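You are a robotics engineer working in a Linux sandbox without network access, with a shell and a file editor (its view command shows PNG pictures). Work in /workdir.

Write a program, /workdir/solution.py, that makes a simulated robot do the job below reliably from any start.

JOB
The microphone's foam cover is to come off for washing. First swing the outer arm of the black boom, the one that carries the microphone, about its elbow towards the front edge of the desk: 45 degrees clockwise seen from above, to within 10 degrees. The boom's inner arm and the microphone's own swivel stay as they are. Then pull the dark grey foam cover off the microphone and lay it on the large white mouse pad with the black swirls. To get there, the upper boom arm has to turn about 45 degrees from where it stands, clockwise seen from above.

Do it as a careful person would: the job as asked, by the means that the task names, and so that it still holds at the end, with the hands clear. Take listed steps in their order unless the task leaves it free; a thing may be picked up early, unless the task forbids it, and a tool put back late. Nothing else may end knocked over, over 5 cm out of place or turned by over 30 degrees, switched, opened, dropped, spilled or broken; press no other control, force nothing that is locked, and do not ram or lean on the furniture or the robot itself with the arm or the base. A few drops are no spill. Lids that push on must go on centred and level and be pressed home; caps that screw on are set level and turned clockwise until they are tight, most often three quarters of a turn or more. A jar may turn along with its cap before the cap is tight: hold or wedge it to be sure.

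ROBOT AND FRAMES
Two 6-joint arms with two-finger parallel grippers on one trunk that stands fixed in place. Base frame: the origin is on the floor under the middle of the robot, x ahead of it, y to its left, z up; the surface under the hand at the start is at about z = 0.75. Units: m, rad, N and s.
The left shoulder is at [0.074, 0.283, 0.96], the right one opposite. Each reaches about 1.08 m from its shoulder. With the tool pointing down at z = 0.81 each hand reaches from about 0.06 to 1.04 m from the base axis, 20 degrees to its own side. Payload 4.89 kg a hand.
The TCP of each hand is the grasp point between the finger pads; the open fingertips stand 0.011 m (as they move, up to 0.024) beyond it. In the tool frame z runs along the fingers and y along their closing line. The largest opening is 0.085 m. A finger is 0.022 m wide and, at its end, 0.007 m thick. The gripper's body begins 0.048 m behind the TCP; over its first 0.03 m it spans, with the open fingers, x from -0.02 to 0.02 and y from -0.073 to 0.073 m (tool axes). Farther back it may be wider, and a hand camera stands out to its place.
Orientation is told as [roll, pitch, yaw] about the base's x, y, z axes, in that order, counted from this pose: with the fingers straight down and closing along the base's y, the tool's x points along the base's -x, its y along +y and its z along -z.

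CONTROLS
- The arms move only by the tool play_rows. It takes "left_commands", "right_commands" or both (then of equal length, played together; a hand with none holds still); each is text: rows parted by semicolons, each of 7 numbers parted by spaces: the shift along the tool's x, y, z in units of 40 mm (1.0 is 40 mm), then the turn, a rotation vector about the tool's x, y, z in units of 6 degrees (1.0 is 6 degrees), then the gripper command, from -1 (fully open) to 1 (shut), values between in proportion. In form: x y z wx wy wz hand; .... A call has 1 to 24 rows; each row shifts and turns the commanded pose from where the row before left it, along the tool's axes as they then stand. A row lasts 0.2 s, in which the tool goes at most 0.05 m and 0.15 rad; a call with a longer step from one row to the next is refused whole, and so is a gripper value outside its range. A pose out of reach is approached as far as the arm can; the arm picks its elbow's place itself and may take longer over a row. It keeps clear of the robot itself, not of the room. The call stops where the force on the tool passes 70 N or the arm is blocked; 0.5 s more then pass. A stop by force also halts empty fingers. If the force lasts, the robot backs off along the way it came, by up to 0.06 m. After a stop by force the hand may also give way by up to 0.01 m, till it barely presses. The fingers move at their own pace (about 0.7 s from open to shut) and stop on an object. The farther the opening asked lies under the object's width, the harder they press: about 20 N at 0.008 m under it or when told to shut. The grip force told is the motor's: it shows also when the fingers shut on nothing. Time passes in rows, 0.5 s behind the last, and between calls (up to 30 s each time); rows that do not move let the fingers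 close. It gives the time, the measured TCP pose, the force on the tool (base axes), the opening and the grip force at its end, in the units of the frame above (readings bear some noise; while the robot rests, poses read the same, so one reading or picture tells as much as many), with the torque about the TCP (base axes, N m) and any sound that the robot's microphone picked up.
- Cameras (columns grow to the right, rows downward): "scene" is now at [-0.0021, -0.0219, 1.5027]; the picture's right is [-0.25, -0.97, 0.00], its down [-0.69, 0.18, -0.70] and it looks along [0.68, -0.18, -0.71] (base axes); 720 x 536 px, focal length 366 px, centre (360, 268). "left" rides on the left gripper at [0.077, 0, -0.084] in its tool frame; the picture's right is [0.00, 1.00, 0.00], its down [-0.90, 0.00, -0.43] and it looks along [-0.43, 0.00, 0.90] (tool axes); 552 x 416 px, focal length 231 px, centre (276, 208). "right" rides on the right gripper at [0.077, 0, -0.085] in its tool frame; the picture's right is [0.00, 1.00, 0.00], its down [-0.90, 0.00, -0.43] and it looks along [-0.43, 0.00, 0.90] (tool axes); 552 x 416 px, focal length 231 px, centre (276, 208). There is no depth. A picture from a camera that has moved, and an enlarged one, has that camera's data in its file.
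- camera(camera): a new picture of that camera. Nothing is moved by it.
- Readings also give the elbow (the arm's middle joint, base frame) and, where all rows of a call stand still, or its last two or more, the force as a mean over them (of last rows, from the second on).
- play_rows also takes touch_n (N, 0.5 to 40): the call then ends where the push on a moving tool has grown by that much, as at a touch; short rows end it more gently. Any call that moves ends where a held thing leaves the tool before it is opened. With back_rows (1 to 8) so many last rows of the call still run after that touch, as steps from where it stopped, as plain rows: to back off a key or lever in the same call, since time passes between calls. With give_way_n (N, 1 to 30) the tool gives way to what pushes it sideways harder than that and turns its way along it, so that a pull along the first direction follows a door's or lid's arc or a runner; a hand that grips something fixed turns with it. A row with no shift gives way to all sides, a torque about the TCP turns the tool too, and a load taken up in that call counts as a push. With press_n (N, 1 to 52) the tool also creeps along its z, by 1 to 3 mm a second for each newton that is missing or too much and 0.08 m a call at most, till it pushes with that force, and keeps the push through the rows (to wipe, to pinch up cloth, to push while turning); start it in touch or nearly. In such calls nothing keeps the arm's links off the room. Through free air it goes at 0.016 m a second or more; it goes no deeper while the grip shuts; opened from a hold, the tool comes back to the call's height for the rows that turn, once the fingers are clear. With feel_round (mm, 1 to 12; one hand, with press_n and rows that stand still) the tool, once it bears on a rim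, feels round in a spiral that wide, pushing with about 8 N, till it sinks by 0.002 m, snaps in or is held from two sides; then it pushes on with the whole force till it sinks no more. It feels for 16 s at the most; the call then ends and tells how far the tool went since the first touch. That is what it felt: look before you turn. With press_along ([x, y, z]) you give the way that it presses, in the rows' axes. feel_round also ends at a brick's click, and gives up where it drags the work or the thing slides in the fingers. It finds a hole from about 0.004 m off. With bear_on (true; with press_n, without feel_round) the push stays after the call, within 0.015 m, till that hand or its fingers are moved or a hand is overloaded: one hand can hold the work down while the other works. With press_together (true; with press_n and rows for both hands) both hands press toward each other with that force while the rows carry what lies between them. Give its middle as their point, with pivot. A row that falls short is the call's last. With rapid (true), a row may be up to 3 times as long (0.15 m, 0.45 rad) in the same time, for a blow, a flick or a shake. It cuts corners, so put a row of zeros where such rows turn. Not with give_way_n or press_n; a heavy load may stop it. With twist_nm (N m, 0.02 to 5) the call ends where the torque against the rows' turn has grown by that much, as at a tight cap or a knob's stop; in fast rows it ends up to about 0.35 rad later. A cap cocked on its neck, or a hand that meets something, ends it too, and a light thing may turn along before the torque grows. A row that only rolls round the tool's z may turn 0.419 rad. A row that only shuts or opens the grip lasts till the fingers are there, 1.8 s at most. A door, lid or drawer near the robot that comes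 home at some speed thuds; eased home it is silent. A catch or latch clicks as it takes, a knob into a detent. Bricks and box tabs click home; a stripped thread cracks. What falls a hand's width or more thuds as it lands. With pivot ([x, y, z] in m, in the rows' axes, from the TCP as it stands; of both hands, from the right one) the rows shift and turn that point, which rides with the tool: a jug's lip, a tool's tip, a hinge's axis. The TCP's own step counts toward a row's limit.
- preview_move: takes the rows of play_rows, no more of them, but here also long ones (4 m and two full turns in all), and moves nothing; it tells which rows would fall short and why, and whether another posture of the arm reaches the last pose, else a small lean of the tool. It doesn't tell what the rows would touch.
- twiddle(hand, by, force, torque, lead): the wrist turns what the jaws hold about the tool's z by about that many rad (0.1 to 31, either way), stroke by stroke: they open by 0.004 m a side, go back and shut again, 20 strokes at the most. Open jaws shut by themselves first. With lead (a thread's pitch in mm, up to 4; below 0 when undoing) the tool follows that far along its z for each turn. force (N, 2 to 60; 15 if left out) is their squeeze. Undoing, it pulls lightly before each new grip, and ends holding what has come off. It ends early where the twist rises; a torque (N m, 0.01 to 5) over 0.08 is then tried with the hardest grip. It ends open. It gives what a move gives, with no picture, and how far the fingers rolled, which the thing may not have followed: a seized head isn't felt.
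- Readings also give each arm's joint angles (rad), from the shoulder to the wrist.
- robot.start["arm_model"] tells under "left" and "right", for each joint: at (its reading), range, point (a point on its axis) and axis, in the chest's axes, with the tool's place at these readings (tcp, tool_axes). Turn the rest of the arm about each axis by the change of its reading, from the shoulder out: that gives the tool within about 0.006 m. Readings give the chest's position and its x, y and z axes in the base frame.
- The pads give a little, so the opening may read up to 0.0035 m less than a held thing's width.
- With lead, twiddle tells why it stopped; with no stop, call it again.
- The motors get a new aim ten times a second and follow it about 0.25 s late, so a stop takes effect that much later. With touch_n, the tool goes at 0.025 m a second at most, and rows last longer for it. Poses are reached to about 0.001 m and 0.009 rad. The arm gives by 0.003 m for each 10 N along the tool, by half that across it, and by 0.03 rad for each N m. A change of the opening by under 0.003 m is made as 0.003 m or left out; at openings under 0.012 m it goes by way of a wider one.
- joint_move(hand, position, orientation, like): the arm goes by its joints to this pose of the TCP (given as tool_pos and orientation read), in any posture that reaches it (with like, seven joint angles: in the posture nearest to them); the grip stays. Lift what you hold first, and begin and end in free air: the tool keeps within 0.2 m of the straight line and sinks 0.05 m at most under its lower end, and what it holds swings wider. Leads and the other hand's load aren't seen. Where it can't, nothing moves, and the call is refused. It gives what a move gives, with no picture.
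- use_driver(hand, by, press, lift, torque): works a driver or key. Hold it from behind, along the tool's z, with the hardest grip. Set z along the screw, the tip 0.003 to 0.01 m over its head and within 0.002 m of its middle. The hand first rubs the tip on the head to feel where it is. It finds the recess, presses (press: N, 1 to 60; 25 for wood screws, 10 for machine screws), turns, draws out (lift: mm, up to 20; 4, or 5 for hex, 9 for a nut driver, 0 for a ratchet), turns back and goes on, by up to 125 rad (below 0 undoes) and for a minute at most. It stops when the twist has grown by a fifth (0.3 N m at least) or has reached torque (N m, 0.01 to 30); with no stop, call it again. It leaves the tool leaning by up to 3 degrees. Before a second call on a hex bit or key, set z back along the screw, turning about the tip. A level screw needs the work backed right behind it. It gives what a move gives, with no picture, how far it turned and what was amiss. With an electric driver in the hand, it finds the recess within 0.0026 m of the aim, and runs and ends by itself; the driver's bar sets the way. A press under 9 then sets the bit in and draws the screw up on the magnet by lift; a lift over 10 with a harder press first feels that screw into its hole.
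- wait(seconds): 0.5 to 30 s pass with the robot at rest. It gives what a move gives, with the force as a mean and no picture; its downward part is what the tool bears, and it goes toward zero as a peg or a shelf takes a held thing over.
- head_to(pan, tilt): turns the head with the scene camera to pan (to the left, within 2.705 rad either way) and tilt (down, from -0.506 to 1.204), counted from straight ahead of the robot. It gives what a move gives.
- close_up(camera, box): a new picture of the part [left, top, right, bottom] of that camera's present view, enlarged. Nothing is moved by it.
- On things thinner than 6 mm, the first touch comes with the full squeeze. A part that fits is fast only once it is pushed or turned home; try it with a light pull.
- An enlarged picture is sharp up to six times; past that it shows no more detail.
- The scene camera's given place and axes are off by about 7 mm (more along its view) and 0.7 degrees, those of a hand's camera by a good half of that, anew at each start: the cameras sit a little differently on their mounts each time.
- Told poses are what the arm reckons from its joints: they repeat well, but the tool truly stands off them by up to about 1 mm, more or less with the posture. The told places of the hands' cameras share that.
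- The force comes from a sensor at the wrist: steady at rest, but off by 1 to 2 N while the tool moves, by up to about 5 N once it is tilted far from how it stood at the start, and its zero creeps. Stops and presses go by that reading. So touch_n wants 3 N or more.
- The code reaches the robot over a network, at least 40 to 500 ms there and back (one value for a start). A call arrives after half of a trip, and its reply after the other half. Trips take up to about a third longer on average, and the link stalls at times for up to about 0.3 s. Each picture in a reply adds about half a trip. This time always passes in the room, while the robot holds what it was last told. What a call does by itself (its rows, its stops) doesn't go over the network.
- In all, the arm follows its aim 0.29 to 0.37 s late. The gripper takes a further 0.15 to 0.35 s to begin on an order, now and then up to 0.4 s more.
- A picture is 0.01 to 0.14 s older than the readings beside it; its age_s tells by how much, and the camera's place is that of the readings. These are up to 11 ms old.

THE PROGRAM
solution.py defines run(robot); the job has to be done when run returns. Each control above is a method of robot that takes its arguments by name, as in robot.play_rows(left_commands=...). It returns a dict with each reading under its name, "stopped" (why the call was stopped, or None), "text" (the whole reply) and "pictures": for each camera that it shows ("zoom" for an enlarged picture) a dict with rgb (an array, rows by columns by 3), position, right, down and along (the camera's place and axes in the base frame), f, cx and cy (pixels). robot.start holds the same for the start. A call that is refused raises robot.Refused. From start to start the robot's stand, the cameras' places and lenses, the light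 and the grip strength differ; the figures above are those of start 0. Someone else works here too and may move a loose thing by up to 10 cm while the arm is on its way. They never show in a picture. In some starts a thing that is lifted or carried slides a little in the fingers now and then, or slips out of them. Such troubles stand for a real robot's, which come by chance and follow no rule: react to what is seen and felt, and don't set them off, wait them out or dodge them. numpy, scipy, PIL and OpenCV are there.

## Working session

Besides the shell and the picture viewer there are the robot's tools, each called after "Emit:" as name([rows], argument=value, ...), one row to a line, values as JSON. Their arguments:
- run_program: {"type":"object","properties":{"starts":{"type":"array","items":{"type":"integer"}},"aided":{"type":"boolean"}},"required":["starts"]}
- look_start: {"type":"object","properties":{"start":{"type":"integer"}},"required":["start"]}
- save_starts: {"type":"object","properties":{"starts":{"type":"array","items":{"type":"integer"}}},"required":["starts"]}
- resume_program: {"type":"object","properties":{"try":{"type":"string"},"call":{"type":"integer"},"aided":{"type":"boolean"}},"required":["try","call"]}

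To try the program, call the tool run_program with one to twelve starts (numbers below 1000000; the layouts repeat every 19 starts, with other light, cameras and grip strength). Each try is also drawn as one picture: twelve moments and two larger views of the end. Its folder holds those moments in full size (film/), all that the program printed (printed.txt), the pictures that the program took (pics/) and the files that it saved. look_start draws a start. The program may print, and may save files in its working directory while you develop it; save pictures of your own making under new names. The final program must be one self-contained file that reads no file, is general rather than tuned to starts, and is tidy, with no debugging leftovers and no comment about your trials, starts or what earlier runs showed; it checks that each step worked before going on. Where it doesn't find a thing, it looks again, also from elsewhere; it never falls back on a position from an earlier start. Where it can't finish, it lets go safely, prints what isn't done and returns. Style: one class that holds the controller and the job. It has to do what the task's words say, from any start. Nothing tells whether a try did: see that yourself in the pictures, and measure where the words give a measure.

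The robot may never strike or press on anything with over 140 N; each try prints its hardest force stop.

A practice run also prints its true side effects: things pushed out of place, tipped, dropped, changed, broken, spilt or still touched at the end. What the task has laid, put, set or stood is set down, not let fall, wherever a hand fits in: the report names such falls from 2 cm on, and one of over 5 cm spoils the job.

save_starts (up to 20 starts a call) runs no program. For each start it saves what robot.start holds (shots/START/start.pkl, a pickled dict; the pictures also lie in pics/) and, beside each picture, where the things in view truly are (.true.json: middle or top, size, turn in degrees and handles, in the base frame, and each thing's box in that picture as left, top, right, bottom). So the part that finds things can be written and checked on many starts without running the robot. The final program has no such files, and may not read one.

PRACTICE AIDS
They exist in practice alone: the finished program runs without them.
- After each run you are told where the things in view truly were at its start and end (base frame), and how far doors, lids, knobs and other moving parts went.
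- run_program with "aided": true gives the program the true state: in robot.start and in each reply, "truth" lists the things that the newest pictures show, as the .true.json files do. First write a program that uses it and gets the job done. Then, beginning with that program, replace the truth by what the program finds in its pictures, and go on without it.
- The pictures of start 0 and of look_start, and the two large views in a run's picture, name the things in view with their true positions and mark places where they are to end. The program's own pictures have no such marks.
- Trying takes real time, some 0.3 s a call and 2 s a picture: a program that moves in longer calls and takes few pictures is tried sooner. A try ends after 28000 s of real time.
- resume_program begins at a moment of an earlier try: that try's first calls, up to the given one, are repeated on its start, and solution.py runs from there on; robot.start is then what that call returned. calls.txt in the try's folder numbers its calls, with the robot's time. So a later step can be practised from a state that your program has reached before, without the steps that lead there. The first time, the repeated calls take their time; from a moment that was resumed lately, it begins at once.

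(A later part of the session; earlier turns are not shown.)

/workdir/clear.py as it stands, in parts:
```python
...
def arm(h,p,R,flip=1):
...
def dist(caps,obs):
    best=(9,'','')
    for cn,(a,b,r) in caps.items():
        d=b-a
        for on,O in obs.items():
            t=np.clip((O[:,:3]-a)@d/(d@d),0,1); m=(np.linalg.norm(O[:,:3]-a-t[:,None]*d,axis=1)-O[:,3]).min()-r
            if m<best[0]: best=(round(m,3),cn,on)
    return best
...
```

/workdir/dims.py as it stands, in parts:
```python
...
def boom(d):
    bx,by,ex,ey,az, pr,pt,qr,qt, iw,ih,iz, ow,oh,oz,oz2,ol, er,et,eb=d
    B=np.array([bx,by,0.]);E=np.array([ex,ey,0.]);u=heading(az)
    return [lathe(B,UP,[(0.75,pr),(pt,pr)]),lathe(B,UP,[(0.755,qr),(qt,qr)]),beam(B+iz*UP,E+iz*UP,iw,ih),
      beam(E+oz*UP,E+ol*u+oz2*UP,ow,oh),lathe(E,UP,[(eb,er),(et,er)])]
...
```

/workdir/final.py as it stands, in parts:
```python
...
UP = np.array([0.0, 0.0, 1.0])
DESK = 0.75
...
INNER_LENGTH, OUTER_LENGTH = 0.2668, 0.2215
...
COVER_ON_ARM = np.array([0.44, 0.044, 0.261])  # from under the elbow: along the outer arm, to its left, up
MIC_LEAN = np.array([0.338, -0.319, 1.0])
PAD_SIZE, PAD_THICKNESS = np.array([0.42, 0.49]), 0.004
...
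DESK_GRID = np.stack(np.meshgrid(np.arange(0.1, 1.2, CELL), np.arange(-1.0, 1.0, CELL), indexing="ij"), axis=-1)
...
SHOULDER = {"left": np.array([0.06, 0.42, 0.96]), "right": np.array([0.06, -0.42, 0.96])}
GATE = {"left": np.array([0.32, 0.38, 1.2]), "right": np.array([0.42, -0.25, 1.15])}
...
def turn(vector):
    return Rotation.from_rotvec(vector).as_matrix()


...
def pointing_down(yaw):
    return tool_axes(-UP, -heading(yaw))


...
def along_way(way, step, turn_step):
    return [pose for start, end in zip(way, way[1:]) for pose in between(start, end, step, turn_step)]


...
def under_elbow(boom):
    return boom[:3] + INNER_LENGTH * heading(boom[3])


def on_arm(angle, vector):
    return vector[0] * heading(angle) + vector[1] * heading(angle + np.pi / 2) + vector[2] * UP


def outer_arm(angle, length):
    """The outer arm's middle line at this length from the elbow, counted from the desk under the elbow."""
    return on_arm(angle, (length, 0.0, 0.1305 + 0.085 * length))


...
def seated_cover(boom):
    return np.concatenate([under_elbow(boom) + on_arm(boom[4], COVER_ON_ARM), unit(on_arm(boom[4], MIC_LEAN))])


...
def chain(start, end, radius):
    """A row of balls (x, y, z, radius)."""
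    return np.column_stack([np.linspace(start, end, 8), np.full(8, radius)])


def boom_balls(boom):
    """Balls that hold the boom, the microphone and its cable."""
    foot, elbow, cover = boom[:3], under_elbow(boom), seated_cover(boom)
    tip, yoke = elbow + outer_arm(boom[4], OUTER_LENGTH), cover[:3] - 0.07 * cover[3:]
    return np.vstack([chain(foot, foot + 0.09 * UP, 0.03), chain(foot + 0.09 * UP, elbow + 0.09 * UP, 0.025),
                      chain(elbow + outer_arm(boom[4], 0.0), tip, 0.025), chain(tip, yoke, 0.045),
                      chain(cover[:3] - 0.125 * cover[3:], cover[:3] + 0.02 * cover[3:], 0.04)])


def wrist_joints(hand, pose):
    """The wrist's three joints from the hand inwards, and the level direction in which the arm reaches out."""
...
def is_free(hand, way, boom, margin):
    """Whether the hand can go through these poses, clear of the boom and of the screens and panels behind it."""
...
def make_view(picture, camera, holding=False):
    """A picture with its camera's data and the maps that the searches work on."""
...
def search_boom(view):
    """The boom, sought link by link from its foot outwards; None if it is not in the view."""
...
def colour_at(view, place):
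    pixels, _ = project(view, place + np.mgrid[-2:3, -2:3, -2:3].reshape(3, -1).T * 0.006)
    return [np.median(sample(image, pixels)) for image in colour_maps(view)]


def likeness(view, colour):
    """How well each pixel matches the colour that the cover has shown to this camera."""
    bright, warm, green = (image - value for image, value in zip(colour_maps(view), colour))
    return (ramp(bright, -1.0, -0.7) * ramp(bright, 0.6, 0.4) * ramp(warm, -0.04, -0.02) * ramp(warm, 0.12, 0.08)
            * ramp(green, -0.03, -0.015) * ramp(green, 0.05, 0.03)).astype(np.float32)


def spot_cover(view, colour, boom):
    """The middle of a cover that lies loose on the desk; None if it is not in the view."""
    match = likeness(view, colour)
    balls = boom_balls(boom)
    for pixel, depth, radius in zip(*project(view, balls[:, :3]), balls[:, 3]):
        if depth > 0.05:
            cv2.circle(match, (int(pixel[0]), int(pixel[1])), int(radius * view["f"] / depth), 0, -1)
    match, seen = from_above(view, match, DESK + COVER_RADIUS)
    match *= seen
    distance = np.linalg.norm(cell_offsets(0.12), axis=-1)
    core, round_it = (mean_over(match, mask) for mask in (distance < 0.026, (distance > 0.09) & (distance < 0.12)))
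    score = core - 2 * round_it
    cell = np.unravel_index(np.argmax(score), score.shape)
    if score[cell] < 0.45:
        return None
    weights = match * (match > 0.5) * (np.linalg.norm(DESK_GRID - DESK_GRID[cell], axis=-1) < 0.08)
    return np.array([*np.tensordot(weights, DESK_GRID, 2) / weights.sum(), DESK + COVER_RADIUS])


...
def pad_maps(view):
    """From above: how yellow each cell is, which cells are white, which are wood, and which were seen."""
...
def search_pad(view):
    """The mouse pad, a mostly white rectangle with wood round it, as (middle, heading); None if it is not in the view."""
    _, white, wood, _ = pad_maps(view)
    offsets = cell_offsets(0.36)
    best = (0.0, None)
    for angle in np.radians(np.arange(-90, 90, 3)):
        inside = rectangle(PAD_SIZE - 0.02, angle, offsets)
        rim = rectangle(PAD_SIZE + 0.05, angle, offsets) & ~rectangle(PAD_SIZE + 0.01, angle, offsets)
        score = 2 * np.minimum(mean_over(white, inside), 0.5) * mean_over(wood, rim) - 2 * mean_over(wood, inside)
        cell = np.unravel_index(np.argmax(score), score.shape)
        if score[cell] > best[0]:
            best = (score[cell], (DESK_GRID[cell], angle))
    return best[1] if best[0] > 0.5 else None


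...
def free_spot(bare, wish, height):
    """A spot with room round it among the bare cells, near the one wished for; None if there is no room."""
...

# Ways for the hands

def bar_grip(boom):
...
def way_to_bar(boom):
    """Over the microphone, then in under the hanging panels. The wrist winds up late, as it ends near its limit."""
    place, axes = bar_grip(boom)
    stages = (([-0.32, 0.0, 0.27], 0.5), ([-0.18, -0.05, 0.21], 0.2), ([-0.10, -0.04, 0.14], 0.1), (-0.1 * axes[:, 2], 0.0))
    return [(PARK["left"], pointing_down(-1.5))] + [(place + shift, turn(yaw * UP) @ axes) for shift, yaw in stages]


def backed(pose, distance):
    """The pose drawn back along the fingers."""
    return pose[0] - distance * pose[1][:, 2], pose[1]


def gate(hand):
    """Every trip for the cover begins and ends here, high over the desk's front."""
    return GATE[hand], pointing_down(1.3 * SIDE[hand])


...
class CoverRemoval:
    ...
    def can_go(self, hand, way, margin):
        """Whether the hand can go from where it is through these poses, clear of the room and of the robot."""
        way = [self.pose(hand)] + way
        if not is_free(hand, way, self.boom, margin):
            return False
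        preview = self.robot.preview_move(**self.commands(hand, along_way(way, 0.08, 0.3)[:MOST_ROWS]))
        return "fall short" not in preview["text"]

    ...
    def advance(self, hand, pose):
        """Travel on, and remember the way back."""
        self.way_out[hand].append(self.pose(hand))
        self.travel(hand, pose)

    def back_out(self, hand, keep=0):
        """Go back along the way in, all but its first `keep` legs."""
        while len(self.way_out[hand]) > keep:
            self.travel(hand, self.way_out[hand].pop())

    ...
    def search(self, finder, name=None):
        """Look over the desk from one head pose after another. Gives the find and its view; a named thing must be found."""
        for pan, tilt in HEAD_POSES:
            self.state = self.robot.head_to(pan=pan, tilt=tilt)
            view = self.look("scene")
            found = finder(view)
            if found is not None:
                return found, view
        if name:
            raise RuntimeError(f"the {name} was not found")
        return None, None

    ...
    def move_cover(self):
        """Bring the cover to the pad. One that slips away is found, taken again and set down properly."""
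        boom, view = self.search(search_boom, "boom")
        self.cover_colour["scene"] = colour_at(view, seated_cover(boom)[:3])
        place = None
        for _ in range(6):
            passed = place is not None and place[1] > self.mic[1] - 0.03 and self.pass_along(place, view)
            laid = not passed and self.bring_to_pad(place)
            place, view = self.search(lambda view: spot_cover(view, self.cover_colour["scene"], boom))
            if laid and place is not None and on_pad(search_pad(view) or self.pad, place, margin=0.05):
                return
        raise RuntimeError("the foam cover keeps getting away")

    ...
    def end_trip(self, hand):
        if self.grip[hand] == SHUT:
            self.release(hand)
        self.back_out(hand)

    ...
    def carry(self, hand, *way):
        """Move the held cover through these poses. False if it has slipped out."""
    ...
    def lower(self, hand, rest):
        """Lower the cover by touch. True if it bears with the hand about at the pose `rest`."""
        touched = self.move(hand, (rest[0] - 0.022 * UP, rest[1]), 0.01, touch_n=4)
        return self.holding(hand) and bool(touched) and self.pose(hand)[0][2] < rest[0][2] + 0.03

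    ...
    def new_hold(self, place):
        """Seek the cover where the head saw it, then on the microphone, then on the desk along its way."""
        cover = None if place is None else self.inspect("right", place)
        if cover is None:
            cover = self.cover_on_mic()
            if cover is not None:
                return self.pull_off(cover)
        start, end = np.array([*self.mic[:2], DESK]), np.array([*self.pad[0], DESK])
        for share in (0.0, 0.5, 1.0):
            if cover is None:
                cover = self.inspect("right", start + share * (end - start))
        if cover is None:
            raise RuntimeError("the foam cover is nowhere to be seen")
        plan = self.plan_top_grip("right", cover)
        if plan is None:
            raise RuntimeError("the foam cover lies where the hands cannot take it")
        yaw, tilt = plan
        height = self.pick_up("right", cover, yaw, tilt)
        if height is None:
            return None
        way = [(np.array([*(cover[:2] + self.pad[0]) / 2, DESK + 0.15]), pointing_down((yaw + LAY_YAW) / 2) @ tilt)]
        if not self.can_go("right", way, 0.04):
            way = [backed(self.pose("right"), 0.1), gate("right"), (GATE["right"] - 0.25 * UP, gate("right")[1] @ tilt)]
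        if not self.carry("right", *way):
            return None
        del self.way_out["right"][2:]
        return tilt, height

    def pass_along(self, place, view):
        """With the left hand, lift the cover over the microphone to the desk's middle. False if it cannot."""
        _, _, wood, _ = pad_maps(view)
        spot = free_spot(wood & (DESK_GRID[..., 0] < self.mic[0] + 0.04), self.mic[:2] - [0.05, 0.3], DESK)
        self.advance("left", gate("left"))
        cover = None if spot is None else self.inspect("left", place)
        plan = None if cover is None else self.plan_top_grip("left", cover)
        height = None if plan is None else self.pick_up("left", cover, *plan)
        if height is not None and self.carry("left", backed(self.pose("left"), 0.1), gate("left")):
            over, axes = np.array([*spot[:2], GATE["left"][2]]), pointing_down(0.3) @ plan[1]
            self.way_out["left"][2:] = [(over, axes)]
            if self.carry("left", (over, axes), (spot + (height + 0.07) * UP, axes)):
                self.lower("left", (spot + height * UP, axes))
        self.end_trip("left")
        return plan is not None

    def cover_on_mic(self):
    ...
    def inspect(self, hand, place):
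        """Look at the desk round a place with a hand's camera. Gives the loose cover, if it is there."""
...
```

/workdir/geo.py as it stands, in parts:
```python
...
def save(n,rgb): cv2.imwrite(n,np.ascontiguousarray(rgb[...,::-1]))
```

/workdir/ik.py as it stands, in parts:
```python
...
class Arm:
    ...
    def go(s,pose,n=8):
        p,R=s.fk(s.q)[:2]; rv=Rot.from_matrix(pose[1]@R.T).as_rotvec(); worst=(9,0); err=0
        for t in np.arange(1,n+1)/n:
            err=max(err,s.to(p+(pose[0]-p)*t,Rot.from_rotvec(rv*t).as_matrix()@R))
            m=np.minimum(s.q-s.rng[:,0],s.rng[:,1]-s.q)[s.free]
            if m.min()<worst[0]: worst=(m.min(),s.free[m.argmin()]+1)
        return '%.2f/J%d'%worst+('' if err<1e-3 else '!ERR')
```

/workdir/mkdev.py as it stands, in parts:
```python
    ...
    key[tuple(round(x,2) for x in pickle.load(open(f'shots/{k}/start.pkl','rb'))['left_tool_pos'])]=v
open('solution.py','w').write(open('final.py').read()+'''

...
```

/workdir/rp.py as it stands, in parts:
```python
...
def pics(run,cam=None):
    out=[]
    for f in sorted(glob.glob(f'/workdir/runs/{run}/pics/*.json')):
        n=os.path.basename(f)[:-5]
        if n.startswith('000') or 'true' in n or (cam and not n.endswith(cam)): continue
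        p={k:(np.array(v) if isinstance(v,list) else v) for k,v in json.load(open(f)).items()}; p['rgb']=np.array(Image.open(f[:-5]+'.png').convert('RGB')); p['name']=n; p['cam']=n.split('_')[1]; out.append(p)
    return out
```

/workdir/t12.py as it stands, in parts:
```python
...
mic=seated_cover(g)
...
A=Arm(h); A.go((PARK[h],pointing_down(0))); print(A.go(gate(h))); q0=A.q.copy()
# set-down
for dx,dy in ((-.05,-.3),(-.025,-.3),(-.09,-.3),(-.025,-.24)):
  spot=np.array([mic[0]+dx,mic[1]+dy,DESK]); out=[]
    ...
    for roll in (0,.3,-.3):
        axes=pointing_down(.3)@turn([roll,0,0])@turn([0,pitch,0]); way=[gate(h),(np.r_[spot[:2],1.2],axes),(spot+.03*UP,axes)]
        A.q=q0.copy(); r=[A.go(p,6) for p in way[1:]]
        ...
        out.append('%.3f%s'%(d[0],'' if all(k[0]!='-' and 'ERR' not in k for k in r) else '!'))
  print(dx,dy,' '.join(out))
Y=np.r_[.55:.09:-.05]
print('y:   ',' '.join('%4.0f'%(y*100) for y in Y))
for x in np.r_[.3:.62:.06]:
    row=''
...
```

```bash
cd /workdir && python3 - <<'E'
s=open('final.py').read()
def rep(a,b):
    global s
    assert s.count(a)==1,(s.count(a),a)
    s=s.replace(a,b)
rep('''    tip, yoke = elbow + outer_arm(boom[4], OUTER_LENGTH), cover[:3] - 0.07 * cover[3:]
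''','''    tip, yoke = elbow + outer_arm(boom[4], OUTER_LENGTH), cover[:3] - 0.07 * cover[3:]
    plug, cable = (elbow + on_arm(boom[4], point) for point in CABLE_ON_ARM)
''')
rep('''                      chain(cover[:3] - 0.125 * cover[3:], cover[:3] + 0.02 * cover[3:], 0.04)])''',
'''                      chain(cover[:3] - 0.125 * cover[3:], cover[:3] + 0.02 * cover[3:], 0.04),
                      chain(plug, cable, 0.018)])''')
rep('''MIC_LEAN = ''','''CABLE_ON_ARM = np.array([[0.355, 0.016, 0.204], [0.27, -0.04, 0.16]])
MIC_LEAN = ''')
rep('''            over, axes = np.array([*spot[:2], GATE["left"][2]]), pointing_down(0.3) @ plan[1]
            self.way_out["left"][2:] = [(over, axes)]
            if self.carry("left", (over, axes), (spot + (height + 0.07) * UP, axes)):
                self.lower("left", (spot + height * UP, axes))
        self.end_trip("left")
        return plan is not None
''','''            self.lay_on_desk("left", spot, plan[1], height)
        self.end_trip("left")
        return plan is not None

    def lay_on_desk(self, hand, spot, tilt, height):
        """From the hand's gate, carry the cover over a spot and set it down, at a yaw that clears the microphone."""
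        for yaw in (0.0, -0.8, 0.8, -1.6, 1.6):
            axes = pointing_down(yaw) @ tilt
            over, rest = (np.array([*spot[:2], GATE[hand][2]]), axes), (spot + height * UP, axes)
            if self.can_go(hand, [over, rest], 0.025):
                self.way_out[hand][2:] = [over]
                if self.carry(hand, over, (rest[0] + 0.07 * UP, axes)):
                    self.lower(hand, rest)
                return
        raise RuntimeError("there is no place to set the foam cover down")
''')
rep('''    """The mouse pad, a mostly white rectangle with wood round it, as (middle, heading); None if it is not in the view."""''',
'''    """The mouse pad, a mostly white rectangle with wood round it, as (middle, heading); None if it is not in view."""''')
rep('''    stages = (([-0.32, 0.0, 0.27], 0.5), ([-0.18, -0.05, 0.21], 0.2), ([-0.10, -0.04, 0.14], 0.1), (-0.1 * axes[:, 2], 0.0))
''','''    stages = (([-0.32, 0.0, 0.27], 0.5), ([-0.18, -0.05, 0.21], 0.2), ([-0.10, -0.04, 0.14], 0.1),
              (-0.1 * axes[:, 2], 0.0))
''')
rep('''        """Look over the desk from one head pose after another. Gives the find and its view; a named thing must be found."""''',
'''        """Look over the desk from one head pose after another for a find and its view. A named thing is a must."""''')
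open('final.py','w').write(s)

t=open('t12.py').read()
i=t.index('        axes=pointing_down(.3)'); j=t.index('  print(dx,dy')
t=t[:i]+'''        for yaw in (0.0, -0.8, 0.8, -1.6, 1.6):
            axes=pointing_down(yaw)@turn([roll,0,0])@turn([0,pitch,0]); way=[gate(h),(np.r_[spot[:2],1.2],axes),(spot+.03*UP,axes)]
            if is_free(h,way,g,.025): break
        else: out.append('none '); continue
        A.q=q0.copy(); r=[A.go(p,6) for p in way[1:]]
        d=min(clear.dist(clear.arm(h,*p)[0],E) for p in along_way(way,.04,.3))
        out.append('%.3f%s'%(d[0],'' if all(k[0]!='-' and 'ERR' not in k for k in r) else '!'))
'''+t[j:]
open('t12.py','w').write(t)
E
awk 'length>120{print FILENAME": "FNR": "length}' final.py
python3 t12.py 0 > a0.txt 2>&1 & python3 t12.py 1 > a1.txt 2>&1; wait; cut -c1-160 a0.txt a1.txt
```

```text
1.03/J4
-0.05 -0.3 0.047 0.018 0.096 none  none  0.133 0.081 0.045 0.128 none  none  none 
-0.025 -0.3 none  0.055 0.088 none  none  0.121 0.068 0.029 0.115 none  none  none 
-0.09 -0.3 0.059 0.044 0.112 none  0.029 0.153 0.106 0.071 0.150 none  none  none 
-0.025 -0.24 none  none  0.042 0.074 none  0.090 0.031 0.056 0.071 none  none  none 
y:      55   50   45   40   35   30   25   20   15   10
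0.30    6/4  6/4  6/4  6/4  6/4  6/4  6/4  6/4  6/3  6/3
0.36    6/4  6/4  6/4  6/4  6/4  6/4  6/4  6/3  6/3  6/3
0.42    6/4  6/4  6/4  6/4  6/4  6/4  6/3  6/3  6/3  5/2
0.48    6/4  6/4  6/4  6/4  6/4  6/4  6/3  4/3  0/3  0/2
0.54    6/3  6/3  6/3  6/3  6/3  6/3  3/3  0/3  0/3  0/2
0.60    5/0  5/0  3/0  3/0  5/0  3/0  0/0  0/0  0/0  0/0
0 (np.float64(0.017), 'body', 'mic', array([0.42, 0.15, 0.78]))
1.03/J4
-0.05 -0.3 0.048 0.025 0.114 0.107 0.126 0.097 0.083 0.050 0.133 0.164 none  0.163
-0.025 -0.3 0.043 0.057 0.108 0.103 0.121 0.095 0.070 0.035 0.122 0.161 none  0.161
-0.09 -0.3 0.061 0.050 0.126 0.114 0.076 0.101 0.107 0.075 0.153 0.126 0.105 0.164
-0.025 -0.24 none  none  0.059 0.091 0.088 0.098 0.037 0.060 0.073 0.091 0.126 0.107
y:      55   50   45   40   35   30   25   20   15   10
0.30    6/4  6/4  6/4  6/4  6/4  6/4  6/4  5/3  6/2  6/2
0.36    6/4  6/4  6/4  6/4  6/4  6/4  6/4  6/3  6/3  6/3
0.42    6/4  6/4  6/4  6/4  6/4  6/4  6/3  4/3  4/3  4/2
0.48    6/4  6/4  6/4  6/4  6/4  6/4  6/3  3/3  0/3  0/2
0.54    6/3  6/3  6/3  6/3  6/3  6/3  4/3  0/3  0/3  0/2
0.60    4/0  4/0  3/0  3/0  4/0  2/0  0/0  0/0  0/0  0/0
0 (np.float64(0.021), 'body', 'foam', array([0.25, 0.35, 0.78]))
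```

```bash
cd /workdir && python3 - <<'E'
s=open('final.py').read()
def rep(a,b):
    global s
    assert s.count(a)==1,(s.count(a),a)
    s=s.replace(a,b)
rep('''over, rest = (np.array([*spot[:2], GATE[hand][2]]), axes), (spot + height * UP, axes)''','''over, rest = (spot + 0.3 * UP, axes), (spot + height * UP, axes)''')
rep('''free_spot(wood & (DESK_GRID[..., 0] < self.mic[0] + 0.04), self.mic[:2] - [0.05, 0.3], DESK)''','''free_spot(wood & (DESK_GRID[..., 0] < self.mic[0] + 0.02), self.mic[:2] - [0.1, 0.29], DESK)''')
open('final.py','w').write(s)
t=open('t12.py').read()
t=t.replace("((-.05,-.3),(-.025,-.3),(-.09,-.3),(-.025,-.24))","((-.09,-.29),(-.07,-.29),(-.11,-.29),(-.09,-.26),(-.09,-.32))").replace("np.r_[spot[:2],1.2]","spot+.3*UP")
t=t[:t.index("Y=np.r_")]
open('t13.py','w').write(t)
E
python3 t13.py 0; python3 t13.py 1
cat > t14.py <<'E'
from final import *
from rp import pics
for run in ('011_start4','011_start6','009_start15','009_start3'):
    P=pics(run,'scene'); p=P[3]
    v=make_view(p,'scene'); b=search_boom(v); mic=seated_cover(b)
    _,_,wood,_=pad_maps(v)
    print(run,mic[:2].round(3),free_spot(wood & (DESK_GRID[..., 0] < mic[0] + 0.02), mic[:2] - [0.1, 0.29], DESK))
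E
cat rp.py; python3 t14.py
```

```text
1.03/J4
-0.09 -0.29 0.051 0.039 0.106 0.085 0.100 0.069 0.100 0.067 0.133 0.117 none  0.116
-0.07 -0.29 0.044 0.026 0.098 0.078 0.094 0.064 0.087 0.053 0.129 0.114 none  0.113
-0.11 -0.29 0.060 0.051 0.115 0.091 0.104 0.075 0.113 0.081 0.136 0.120 0.057 0.119
-0.09 -0.26 0.026 0.025 0.089 0.069 0.089 0.107 0.083 0.057 0.122 0.065 0.096 0.085
-0.09 -0.32 0.076 0.054 0.122 0.097 0.105 0.081 0.119 0.083 0.135 none  none  0.119
1.03/J4
-0.09 -0.29 0.054 0.044 0.118 0.107 0.110 0.095 0.101 0.071 0.138 0.118 0.101 0.120
-0.07 -0.29 0.046 0.033 0.113 0.104 0.108 0.093 0.089 0.058 0.134 0.115 0.097 0.119
-0.11 -0.29 0.061 0.056 0.124 0.112 0.071 0.098 0.114 0.084 0.140 0.121 0.105 0.121
-0.09 -0.26 0.029 0.034 0.092 0.087 0.103 0.075 0.086 0.065 0.123 0.110 0.106 0.116
-0.09 -0.32 0.076 0.058 0.135 0.126 0.089 0.113 0.120 0.085 0.141 0.125 0.110 0.123
import json,glob,os,numpy as np
from PIL import Image
def pics(run,cam=None):
    out=[]
    for f in sorted(glob.glob(f'/workdir/runs/{run}/pics/*.json')):
        n=os.path.basename(f)[:-5]
        if n.startswith('000') or 'true' in n or (cam and not n.endswith(cam)): continue
        p={k:(np.array(v) if isinstance(v,list) else v) for k,v in json.load(open(f)).items()}; p['rgb']=np.array(Image.open(f[:-5]+'.png').convert('RGB')); p['name']=n; p['cam']=n.split('_')[1]; out.append(p)
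    return out
011_start4 [0.417 0.242] [ 0.315 -0.05   0.75 ]
011_start6 [0.414 0.245] [ 0.315 -0.045  0.75 ]
009_start15 [0.419 0.2  ] [ 0.32 -0.09  0.75]
009_start3 [0.464 0.143] [ 0.365 -0.165  0.75 ]
```

```bash
cd /workdir && python3 mkdev.py '{"4":[14,10],"6":[13],"3":[13],"0":[14]}'
```

```text
(no output)
```

Emit:
run_program(starts=[4,6,3], aided=true)

```text
start 4: the program ran to its end; ended at 125 s after 64 calls; force stops 0; side effects: mic foam was dropped, not set down; picture: runs/013_start4/film.png
truly, at the start (base frame, m): upper boom arm middle [0.721, 0.202, 0.902], turned to 0.0 degrees (shut 0.0, open 60.0); foam windscreen middle [0.61, -0.026, 1.011], turned -88.0 degrees; mouse pad surface top [0.71, -0.359, 0.754], turned -90.0 degrees; share call key middle [0.584, 0.45, 1.174], slid to -0.0 (shut 0.0, open 0.002); cam on deck key middle [0.699, 0.372, 1.229], slid to -0.0 (shut 0.0, open 0.002); alert deck key middle [0.702, 0.376, 1.206], slid to -0.0 (shut 0.0, open 0.002); key light deck key middle [0.695, 0.367, 1.253], slid to -0.0 (shut 0.0, open 0.002); go live deck key middle [0.706, 0.381, 1.182], slid to -0.0 (shut 0.0, open 0.002); guest deck key middle [0.691, 0.363, 1.277], slid to -0.0 (shut 0.0, open 0.002); starting deck key middle [0.687, 0.358, 1.301], slid to -0.0 (shut 0.0, open 0.002); cam off deck key middle [0.718, 0.357, 1.23], slid to -0.0 (shut 0.0, open 0.002); quiet deck key middle [0.722, 0.361, 1.206], slid to -0.0 (shut 0.0, open 0.002); fill light deck key middle [0.714, 0.352, 1.253], slid to -0.0 (shut 0.0, open 0.002); end live deck key middle [0.726, 0.366, 1.182], slid to -0.0 (shut 0.0, open 0.002); desk deck key middle [0.711, 0.348, 1.277], slid to -0.0 (shut 0.0, open 0.002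); chat deck key middle [0.707, 0.343, 1.301], slid to -0.0 (shut 0.0, open 0.002)
truly, at the end (base frame, m): upper boom arm middle [0.643, 0.325, 0.902], turned to 45.0 degrees (shut 0.0, open 60.0); foam windscreen middle [0.22, 0.363, 0.779], turned -93.0 degrees; mouse pad surface top [0.71, -0.359, 0.754], turned -90.0 degrees; join call key middle [0.583, 0.451, 1.218], slid to -0.0 (shut 0.0, open 0.002); mute call key middle [0.583, 0.451, 1.193], slid to -0.0 (shut 0.0, open 0.002); leave call key middle [0.592, 0.426, 1.219], slid to -0.0 (shut 0.0, open 0.002); share call key middle [0.584, 0.45, 1.174], slid to -0.0 (shut 0.0, open 0.002); hand call key middle [0.593, 0.425, 1.194], slid to -0.0 (shut 0.0, open 0.002); next call key middle [0.593, 0.425, 1.175], slid to -0.0 (shut 0.0, open 0.002); key light dial middle [0.628, 0.393, 1.307], turned to 200.0 degrees (shut 0.0, open 270.0); fill light dial middle [0.633, 0.399, 1.276], turned to 200.0 degrees (shut 0.0, open 270.0); script speed dial middle [0.638, 0.405, 1.245], turned to 200.0 degrees (shut 0.0, open 270.0); stream volume dial middle [0.643, 0.411, 1.214], turned to 200.0 degrees (shut 0.0, open 270.0); alert volume dial middle [0.648, 0.417, 1.183], turned to 200.0 degrees (shut 0.0, open 270.0); starting deck key middle [0.687, 0.358, 1.301], slid to -0.0 (shut 0.0, open 0.002); guest deck key middle [0.691, 0.363, 1.277], slid to -0.0 (shut 0.0, open 0.002)
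truly, parts that move: upper boom arm turns from 0 (shut) to 60 (open) degrees: 0 at the start, 0 to 45 on the way, 45 at the end; share call key slides from 0 (shut) to 2 (open) mm: -0 at the start, -0 to -0 on the way, -0 at the end; cam on deck key slides from 0 (shut) to 2 (open) mm: -0 at the start, -0 to -0 on the way, -0 at the end; alert deck key slides from 0 (shut) to 2 (open) mm: -0 at the start, -0 to -0 on the way, -0 at the end; key light deck key slides from 0 (shut) to 2 (open) mm: -0 at the start, -0 to -0 on the way, -0 at the end; go live deck key slides from 0 (shut) to 2 (open) mm: -0 at the start, -0 to -0 on the way, -0 at the end; guest deck key slides from 0 (shut) to 2 (open) mm: -0 at the start, -0 to -0 on the way, -0 at the end; starting deck key slides from 0 (shut) to 2 (open) mm: -0 at the start, -0 to -0 on the way, -0 at the end
Stopped: the foam cover lies where the hands cannot take it. Not done: laying the foam cover on the mouse pad.

start 6: the program ran to its end; ended at 135 s after 64 calls; force stops 0; side effects: none; picture: runs/013_start6/film.png
truly, at the start (base frame, m): upper boom arm middle [0.721, 0.202, 0.902], turned to 0.0 degrees (shut 0.0, open 60.0); foam windscreen middle [0.61, -0.026, 1.011], turned -88.0 degrees; mouse pad surface top [0.71, -0.359, 0.754], turned -90.0 degrees; share call key middle [0.584, 0.45, 1.174], slid to -0.0 (shut 0.0, open 0.002); next call key middle [0.593, 0.425, 1.175], slid to -0.0 (shut 0.0, open 0.002); hand call key middle [0.593, 0.425, 1.194], slid to -0.0 (shut 0.0, open 0.002); leave call key middle [0.592, 0.426, 1.219], slid to -0.0 (shut 0.0, open 0.002); alert volume dial middle [0.648, 0.417, 1.183], turned to 200.0 degrees (shut 0.0, open 270.0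); stream volume dial middle [0.643, 0.411, 1.214], turned to 200.0 degrees (shut 0.0, open 270.0); script speed dial middle [0.638, 0.405, 1.245], turned to 200.0 degrees (shut 0.0, open 270.0); fill light dial middle [0.633, 0.399, 1.276], turned to 200.0 degrees (shut 0.0, open 270.0); key light dial middle [0.628, 0.393, 1.307], turned to 200.0 degrees (shut 0.0, open 270.0); go live deck key middle [0.706, 0.381, 1.182], slid to -0.0 (shut 0.0, open 0.002); alert deck key middle [0.702, 0.376, 1.206], slid to -0.0 (shut 0.0, open 0.002); cam on deck key middle [0.699, 0.372, 1.229], slid to -0.0 (shut 0.0, open 0.002); key light deck key middle [0.695, 0.367, 1.253], slid to -0.0 (shut 0.0, open 0.002)
truly, at the end (base frame, m): upper boom arm middle [0.642, 0.326, 0.902], turned to 45.2 degrees (shut 0.0, open 60.0); foam windscreen middle [0.224, 0.352, 0.779], turned -121.0 degrees; mouse pad surface top [0.71, -0.359, 0.754], turned -90.0 degrees; join call key middle [0.583, 0.451, 1.218], slid to -0.0 (shut 0.0, open 0.002); mute call key middle [0.583, 0.451, 1.193], slid to -0.0 (shut 0.0, open 0.002); leave call key middle [0.592, 0.426, 1.219], slid to -0.0 (shut 0.0, open 0.002); share call key middle [0.584, 0.45, 1.174], slid to -0.0 (shut 0.0, open 0.002); hand call key middle [0.593, 0.425, 1.194], slid to -0.0 (shut 0.0, open 0.002); next call key middle [0.593, 0.425, 1.175], slid to -0.0 (shut 0.0, open 0.002); key light dial middle [0.628, 0.393, 1.307], turned to 200.0 degrees (shut 0.0, open 270.0); fill light dial middle [0.633, 0.399, 1.276], turned to 200.0 degrees (shut 0.0, open 270.0); script speed dial middle [0.638, 0.405, 1.245], turned to 200.0 degrees (shut 0.0, open 270.0); stream volume dial middle [0.643, 0.411, 1.214], turned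 to 200.0 degrees (shut 0.0, open 270.0); alert volume dial middle [0.648, 0.417, 1.183], turned to 200.0 degrees (shut 0.0, open 270.0); microphone middle [0.424, 0.23, 0.953], turned to 0.1 degrees (shut 0.0, open -45.0); starting deck key middle [0.687, 0.358, 1.301], slid to -0.0 (shut 0.0, open 0.002)
truly, parts that move: upper boom arm turns from 0 (shut) to 60 (open) degrees: 0 at the start, 0 to 45.2 on the way, 45.2 at the end; share call key slides from 0 (shut) to 2 (open) mm: -0 at the start, -0 to -0 on the way, -0 at the end; next call key slides from 0 (shut) to 2 (open) mm: -0 at the start, -0 to -0 on the way, -0 at the end; hand call key slides from 0 (shut) to 2 (open) mm: -0 at the start, -0 to -0 on the way, -0 at the end; leave call key slides from 0 (shut) to 2 (open) mm: -0 at the start, -0 to -0 on the way, -0 at the end; alert volume dial turns from 0 (shut) to 270 (open) degrees: 200 at the start, 200 to 200 on the way, 200 at the end; stream volume dial turns from 0 (shut) to 270 (open) degrees: 200 at the start, 200 to 200 on the way, 200 at the end; script speed dial turns from 0 (shut) to 270 (open) degrees: 200 at the start, 200 to 200 on the way, 200 at the end
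Stopped: the foam cover lies where the hands cannot take it. Not done: laying the foam cover on the mouse pad.

start 3: the program ran to its end; ended at 214 s after 108 calls; force stops 0; side effects: none; picture: runs/013_start3/film.png
truly, at the start (base frame, m): upper boom arm middle [0.771, 0.102, 0.902], turned to 0.0 degrees (shut 0.0, open 60.0); foam windscreen middle [0.66, -0.126, 1.011], turned -88.0 degrees; mouse pad surface top [0.76, -0.459, 0.754], turned -90.0 degrees; hand call key middle [0.643, 0.325, 1.194], slid to -0.0 (shut 0.0, open 0.002); leave call key middle [0.642, 0.326, 1.219], slid to -0.0 (shut 0.0, open 0.002); next call key middle [0.643, 0.325, 1.175], slid to -0.0 (shut 0.0, open 0.002); script speed dial middle [0.688, 0.305, 1.245], turned to 200.0 degrees (shut 0.0, open 270.0); stream volume dial middle [0.693, 0.311, 1.214], turned to 200.0 degrees (shut 0.0, open 270.0); fill light dial middle [0.683, 0.299, 1.276], turned to 200.0 degrees (shut 0.0, open 270.0); alert volume dial middle [0.698, 0.317, 1.183], turned to 200.0 degrees (shut 0.0, open 270.0); key light dial middle [0.678, 0.293, 1.307], turned to 200.0 degrees (shut 0.0, open 270.0); cam on deck key middle [0.749, 0.272, 1.229], slid to -0.0 (shut 0.0, open 0.002); key light deck key middle [0.745, 0.267, 1.253], slid to -0.0 (shut 0.0, open 0.002); alert deck key middle [0.752, 0.276, 1.206], slid to -0.0 (shut 0.0, open 0.002); guest deck key middle [0.741, 0.263, 1.277], slid to -0.0 (shut 0.0, open 0.002); go live deck key middle [0.756, 0.281, 1.182], slid to -0.0 (shut 0.0, open 0.002)
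truly, at the end (base frame, m): upper boom arm middle [0.694, 0.221, 0.902], turned to 43.5 degrees (shut 0.0, open 60.0); foam windscreen middle [0.696, -0.507, 0.783], turned 132.0 degrees; mouse pad surface top [0.76, -0.459, 0.754], turned -90.0 degrees; join call key middle [0.633, 0.351, 1.218], slid to -0.0 (shut 0.0, open 0.002); mute call key middle [0.633, 0.351, 1.193], slid to -0.0 (shut 0.0, open 0.002); share call key middle [0.634, 0.35, 1.174], slid to -0.0 (shut 0.0, open 0.002); leave call key middle [0.642, 0.326, 1.219], slid to -0.0 (shut 0.0, open 0.002); hand call key middle [0.643, 0.325, 1.194], slid to -0.0 (shut 0.0, open 0.002); next call key middle [0.643, 0.325, 1.175], slid to -0.0 (shut 0.0, open 0.002); fill light dial middle [0.683, 0.299, 1.276], turned to 200.0 degrees (shut 0.0, open 270.0); key light dial middle [0.678, 0.293, 1.307], turned to 200.0 degrees (shut 0.0, open 270.0); script speed dial middle [0.688, 0.305, 1.245], turned to 200.0 degrees (shut 0.0, open 270.0); stream volume dial middle [0.693, 0.311, 1.214], turned to 200.0 degrees (shut 0.0, open 270.0); alert volume dial middle [0.698, 0.317, 1.183], turned to 200.0 degrees (shut 0.0, open 270.0); guest deck key middle [0.741, 0.263, 1.277], slid to -0.0 (shut 0.0, open 0.002); starting deck key middle [0.737, 0.258, 1.301], slid to -0.0 (shut 0.0, open 0.002)
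truly, parts that move: upper boom arm turns from 0 (shut) to 60 (open) degrees: 0 at the start, 0 to 44.2 on the way, 43.5 at the end; hand call key slides from 0 (shut) to 2 (open) mm: -0 at the start, -0 to -0 on the way, -0 at the end; leave call key slides from 0 (shut) to 2 (open) mm: -0 at the start, -0 to -0 on the way, -0 at the end; next call key slides from 0 (shut) to 2 (open) mm: -0 at the start, -0 to -0 on the way, -0 at the end; script speed dial turns from 0 (shut) to 270 (open) degrees: 200 at the start, 200 to 200 on the way, 200 at the end; stream volume dial turns from 0 (shut) to 270 (open) degrees: 200 at the start, 200 to 200 on the way, 200 at the end; fill light dial turns from 0 (shut) to 270 (open) degrees: 200 at the start, 200 to 200 on the way, 200 at the end; alert volume dial turns from 0 (shut) to 270 (open) degrees: 200 at the start, 200 to 200 on the way, 200 at the end
Done: the boom's outer arm is swung, and the foam cover lies on the mouse pad.
```

```bash
cd /workdir && for k in 4 6; do echo == $k; sed -n '/DROP/,$p' runs/013_start$k/log.txt | cut -c1-110 | tail -n +5; done; echo == 3; sed -n '/DROP/,$p' runs/013_start3/log.txt | cut -c1-100 | tail -n +5 | head -34; tail -14 runs/013_start4/calls.txt
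```

```text
== 4
r 92.9 [0.3302, -0.4192, 1.2512] [-0.002, 0.003, -0.002] 0.0852 
cam scene [([0.22, 0.363, 0.779], 90, -93.0)]
l 97.5 [0.319, 0.3801, 1.2005] [0.005, -0.002, 1.3] 0.0852 
l 101.0 [0.3324, 0.4196, 1.2505] [-0.005, -0.005, -0.007] 0.0852 
cam scene [([0.22, 0.363, 0.779], 90, -93.0)]
r 106.6 [0.4194, -0.249, 1.15] [0.003, 0.002, -1.295] 0.0852 
r 109.4 [0.3612, 0.0743, 1.1067] [0.281, 0.75, -1.691] 0.0852 
cam right [([0.22, 0.363, 0.779], 90, -93.0)]
r 112.3 [0.4191, -0.2486, 1.1484] [0.011, 0.009, -1.293] 0.0852 
r 115.8 [0.3803, 0.1369, 0.9733] [0.002, 0.445, -1.803] 0.0852 
cam right [([0.22, 0.363, 0.779], 90, -93.0)]
r 119.4 [0.4197, -0.2488, 1.148] [0.012, 0.012, -1.29] 0.0852 
r 125.0 [0.3303, -0.4192, 1.2517] [-0.007, 0.004, -0.003] 0.0852 
== 6
r 100.6 [0.3286, -0.4192, 1.2501] [-0.002, -0.009, -0.004] 0.0848 
cam scene [([0.224, 0.352, 0.779], 90, -121.0)]
l 105.9 [0.3199, 0.3805, 1.1998] [0.003, -0.004, 1.302] 0.0851 
l 109.4 [0.3303, 0.4209, 1.2502] [-0.009, -0.002, -0.004] 0.0851 
cam scene [([0.224, 0.352, 0.779], 90, -121.0)]
r 115.3 [0.42, -0.2499, 1.1492] [-0.002, -0.002, -1.3] 0.0848 
r 118.3 [0.357, 0.0741, 1.1104] [0.29, 0.756, -1.682] 0.0848 
cam right [([0.224, 0.352, 0.779], 90, -121.0)]
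r 121.6 [0.419, -0.2498, 1.1478] [0.0, 0.005, -1.299] 0.0848 
r 125.3 [0.3776, 0.1361, 0.9735] [0.004, 0.44, -1.8] 0.0848 
cam right [([0.224, 0.352, 0.779], 90, -121.0)]
r 129.2 [0.4185, -0.2507, 1.1446] [0.004, 0.016, -1.307] 0.0848 
r 135.2 [0.3293, -0.4191, 1.2518] [-0.01, -0.007, 0.0] 0.0848 
== 3
r 94.7 [0.3304, -0.4192, 1.2492] [0.002, -0.004, 0.004] 0.0848 
cam scene [([0.381, 0.167, 0.779], 90, -98.0)]
l 99.6 [0.3201, 0.38, 1.1997] [0.001, 0.0, 1.304] 0.0851 
l 102.0 [0.3619, 0.28, 1.0057] [0.002, 0.448, 1.796] 0.0851 
cam left [([0.381, 0.167, 0.779], 90, -98.0)]
l 104.6 [0.319, 0.3812, 1.1986] [-0.011, 0.005, 1.311] 0.0851 
l 110.1 [0.2925, 0.1787, 0.9629] [0.004, -0.442, -0.148] 0.0851 
cam left [([0.381, 0.167, 0.779], 90, -98.0)]
l 111.8 [0.3358, 0.1705, 0.8715] [0.0, -0.452, -0.143] 0.0851 
cam left [([0.381, 0.167, 0.779], 90, -98.0)]
l 113.2 [0.3438, 0.1708, 0.854] [-0.002, -0.452, -0.134] 0.0851 
l 117.2 [0.3778, 0.165, 0.7831] [0.0, -0.45, -0.143] 0.0851 
l 119.3 [0.3779, 0.1651, 0.7842] [0.002, -0.452, -0.145] 0.0352 
l 121.1 [0.3357, 0.1709, 0.8709] [-0.003, -0.449, -0.133] 0.0352 
l 122.8 [0.2926, 0.1769, 0.9609] [-0.003, -0.449, -0.133] 0.0352 
l 128.4 [0.3212, 0.379, 1.2003] [0.005, -0.002, 1.3] 0.0352 
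l 134.3 [0.3567, -0.1143, 1.0616] [-0.023, -0.426, 0.108] 0.0352 
l 135.5 [0.3598, -0.1544, 1.0498] [0.001, -0.451, -0.005] 0.0352 
l 138.3 [0.3595, -0.1551, 0.8504] [-0.007, -0.449, 0.011] 0.0352 
l 142.1 [0.3594, -0.1556, 0.7845] [0.004, -0.45, -0.004] 0.0352 stopped in row 9 (left hand): the fo
l 143.0 [0.3594, -0.1556, 0.7846] [0.004, -0.45, -0.004] 0.0352 
l 144.9 [0.3594, -0.1556, 0.7846] [0.004, -0.45, -0.004] 0.0851 
l 146.3 [0.3161, -0.1551, 0.8749] [0.004, -0.45, -0.004] 0.0851 
l 148.3 [0.3608, -0.1551, 1.0493] [0.005, -0.449, -0.005] 0.0851 
l 152.4 [0.3174, 0.381, 1.197] [-0.01, 0.007, 1.307] 0.0851 
l 155.7 [0.331, 0.421, 1.2488] [-0.009, 0.0, 0.005] 0.0851 
cam scene [([0.364, -0.155, 0.779], 90, -90.0)]
cam scene [([0.364, -0.155, 0.779], 90, -90.0)]
r 163.0 [0.4206, -0.2504, 1.1498] [0.0, -0.003, -1.303] 0.0848 
r 165.4 [0.37, -0.1474, 1.0002] [-0.003, -0.002, -1.796] 0.0848 
cam right [([0.364, -0.155, 0.779], 90, -90.0)]
r 167.7 [0.4194, -0.2516, 1.1499] [0.005, 0.002, -1.305] 0.0848 
r 172.7 [0.3676, -0.1552, 0.9844] [0.0, 0.005, 0.0] 0.0848 
cam right [([0.364, -0.155, 0.779], 90, -90.0)]
51 102.2 s head_to
52 102.3 s camera
53 106.6 s play_rows
54 109.4 s play_rows
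55 109.5 s camera
56 112.3 s play_rows
57 112.4 s preview_move
58 115.8 s play_rows
59 115.9 s camera
60 119.4 s play_rows
61 121.3 s preview_move
62 121.4 s preview_move
63 121.5 s preview_move
64 125.0 s play_rows
```

```bash
cd /workdir && sed -n 44,53p runs/013_start4/calls.txt; cat > t15.py <<'E'
from final import *
from rp import pics
for run in ('013_start4','013_start6'):
    P=pics(run,'scene')
    v=make_view(P[1],'scene'); b=search_boom(v); col=colour_at(v,seated_cover(b)[:3]); mic=seated_cover(b)
    v=make_view(P[3],'scene'); place=spot_cover(v,col,b)
    _,_,wood,_=pad_maps(v)
    print(run,place,free_spot(wood & (DESK_GRID[..., 0] < mic[0] + 0.02), mic[:2] - [0.1, 0.29], DESK))
    for pitch, distance in ((0.0, 0.22), (0.45, 0.25), (0.85, 0.28), (0.45, 0.4)):
        lo = backed((place, pointing_down(1.8) @ turn([0.0, pitch, 0.0])), distance)
        W=along_way([gate('left'),lo],.04,.3)
        print(pitch,is_free('left',[gate('left'),lo],b,.03),min(np.linalg.norm((wrist_joints('left',p)[0]-SHOULDER['left'])[:2]) for p in W),min(np.linalg.norm((wrist_joints('left',p)[2]-SHOULDER['left'])) for p in W))
E
python3 t15.py
```

```text
44 85.6 s play_rows
45 89.5 s play_rows
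46 92.9 s play_rows
47 94.0 s head_to
48 94.1 s camera
49 97.5 s play_rows
50 101.0 s play_rows
51 102.2 s head_to
52 102.3 s camera
53 106.6 s play_rows
013_start4 [1.0778094  0.37575094 0.78      ] [ 0.315 -0.045  0.75 ]
0.0 False 0.30059237080209616 0.5014163553547203
0.45 False 0.298156698403999 0.5014747687249881
0.85 False 0.29624304387172445 0.4995530712172903
0.45 False 0.2989406434396068 0.5080485763356627
013_start6 [1.09505525 0.37302769 0.78      ] [ 0.31  -0.045  0.75 ]
0.0 False 0.2996342291485478 0.5015049066243168
0.45 False 0.2990282222076397 0.5017958567201901
0.85 False 0.29711246254464235 0.49986772840428495
0.45 False 0.2998572482781261 0.508383214249146
```

```bash
cd /workdir && cat > t16.py <<'E'
from final import *
from rp import pics
from PIL import Image
ims=[]
for run in ('013_start4','013_start6'):
    P=pics(run,'scene')
    v=make_view(P[1],'scene'); b=search_boom(v); col=colour_at(v,seated_cover(b)[:3])
    v=make_view(P[3],'scene'); m=likeness(v,col)
    ims.append(np.hstack([P[3]['rgb'],np.dstack([m*255]*3).astype(np.uint8)]))
Image.fromarray(np.vstack(ims)).resize((1080,804)).save('v_edge.png')
E
python3 t16.py
```

```text
(no output)
```

View /workdir/v_edge.png

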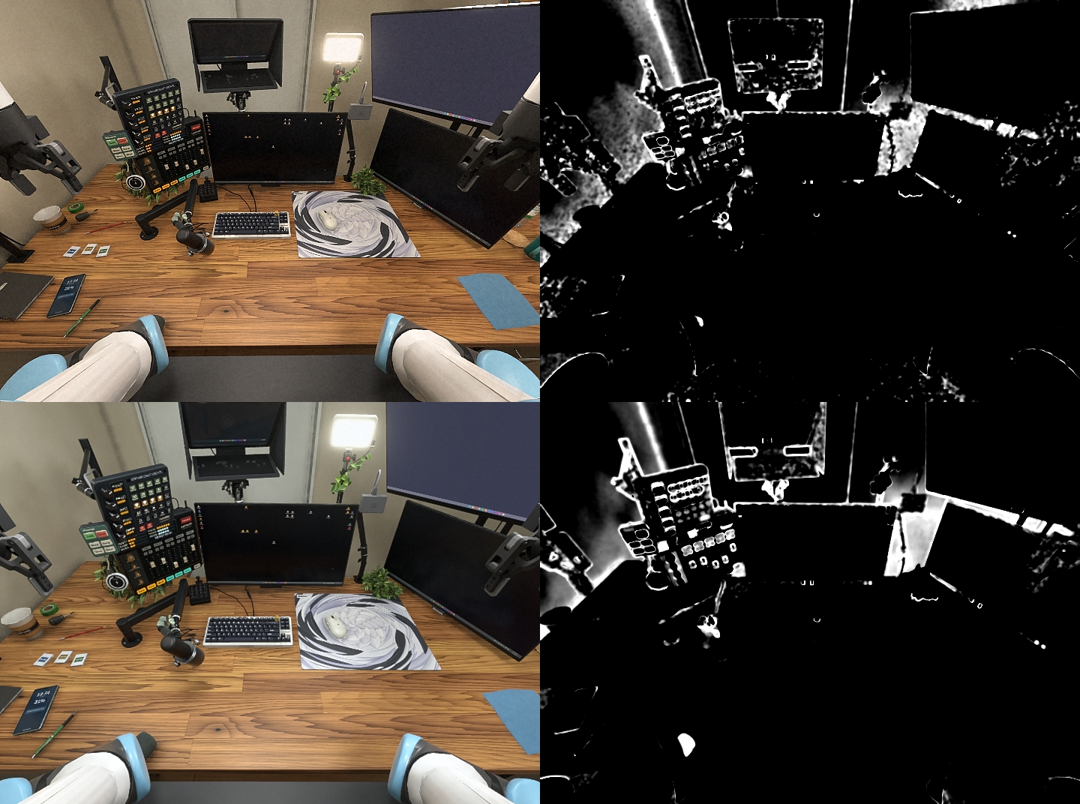

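```bash
cd /workdir && python3 - <<'E'
s=open('final.py').read()
def rep(a,b):
    global s
    assert s.count(a)==1,(s.count(a),a)
    s=s.replace(a,b)
rep('''    score = core - 2 * round_it
''','''    score = (core - 2 * round_it) * (DESK_GRID[..., 0] < under_elbow(boom)[0] + 0.06)
''')
rep('''    """The middle of a cover that lies loose on the desk; None if it is not in the view."""''',
'''    """The middle of a cover that lies loose on the desk, in front of the screens; None if it is not in the view."""''')
rep('self.pass_along(place, view)\n','self.pass_along(place)\n')
rep('''        if plan is None:
            raise RuntimeError("the foam cover lies where the hands cannot take it")
''','''        if plan is None:
            self.back_out("right")
            if not self.pass_along(cover[:3]):
                raise RuntimeError("the foam cover lies where the hands cannot take it")
            return None
''')
rep('''    def pass_along(self, place, view):
        """With the left hand, lift the cover over the microphone to the desk's middle. False if it cannot."""
        _, _, wood, _ = pad_maps(view)
        spot = free_spot(wood & (DESK_GRID[..., 0] < self.mic[0] + 0.02), self.mic[:2] - [0.1, 0.29], DESK)
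        self.advance("left", gate("left"))
        cover = None if spot is None else self.inspect("left", place)
''','''    def pass_along(self, place):
        """With the left hand, lift the cover over the microphone to the desk's middle. False if it cannot."""
        spot, _ = self.search(lambda view: spot_on_desk(view, self.mic), "free place on the desk")
        self.advance("left", gate("left"))
        cover = self.inspect("left", place)
''')
rep('''# Ways for the hands
''','''def spot_on_desk(view, mic):
    """A spot at the desk's front, to the right of the microphone, that both hands reach."""
    _, _, wood, _ = pad_maps(view)
    return free_spot(wood & (DESK_GRID[..., 0] < mic[0] + 0.02), mic[:2] - [0.1, 0.29], DESK)


# Ways for the hands
''')
open('final.py','w').write(s)
t=open('t12.py').read()
i=t.index('# set-down'); j=t.index('Y=np.r_')
t=t[:i]+t[j:]
t=t.replace('np.r_[.3:.62:.06]','[.265,.28]')
open('t17.py','w').write(t)
E
python3 t17.py 1 | cut -c1-150; python3 t15.py 2>&1 | grep start; python3 mkdev.py '{"4":[14,10],"6":[13],"8":[14],"0":[14]}'
```

```text
1.03/J4
y:      55   50   45   40   35   30   25   20   15   10
0.27    6/4  6/4  6/4  6/3  6/3  5/3  5/2  5/2  6/2  6/1
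0.28    6/4  6/4  6/4  6/4  6/3  5/3  6/4  5/3  6/2  6/1
0 (np.float64(0.018), 'body', 'foam', array([0.215, 0.3  , 0.78 ]))
013_start4 None [ 0.315 -0.045  0.75 ]
```

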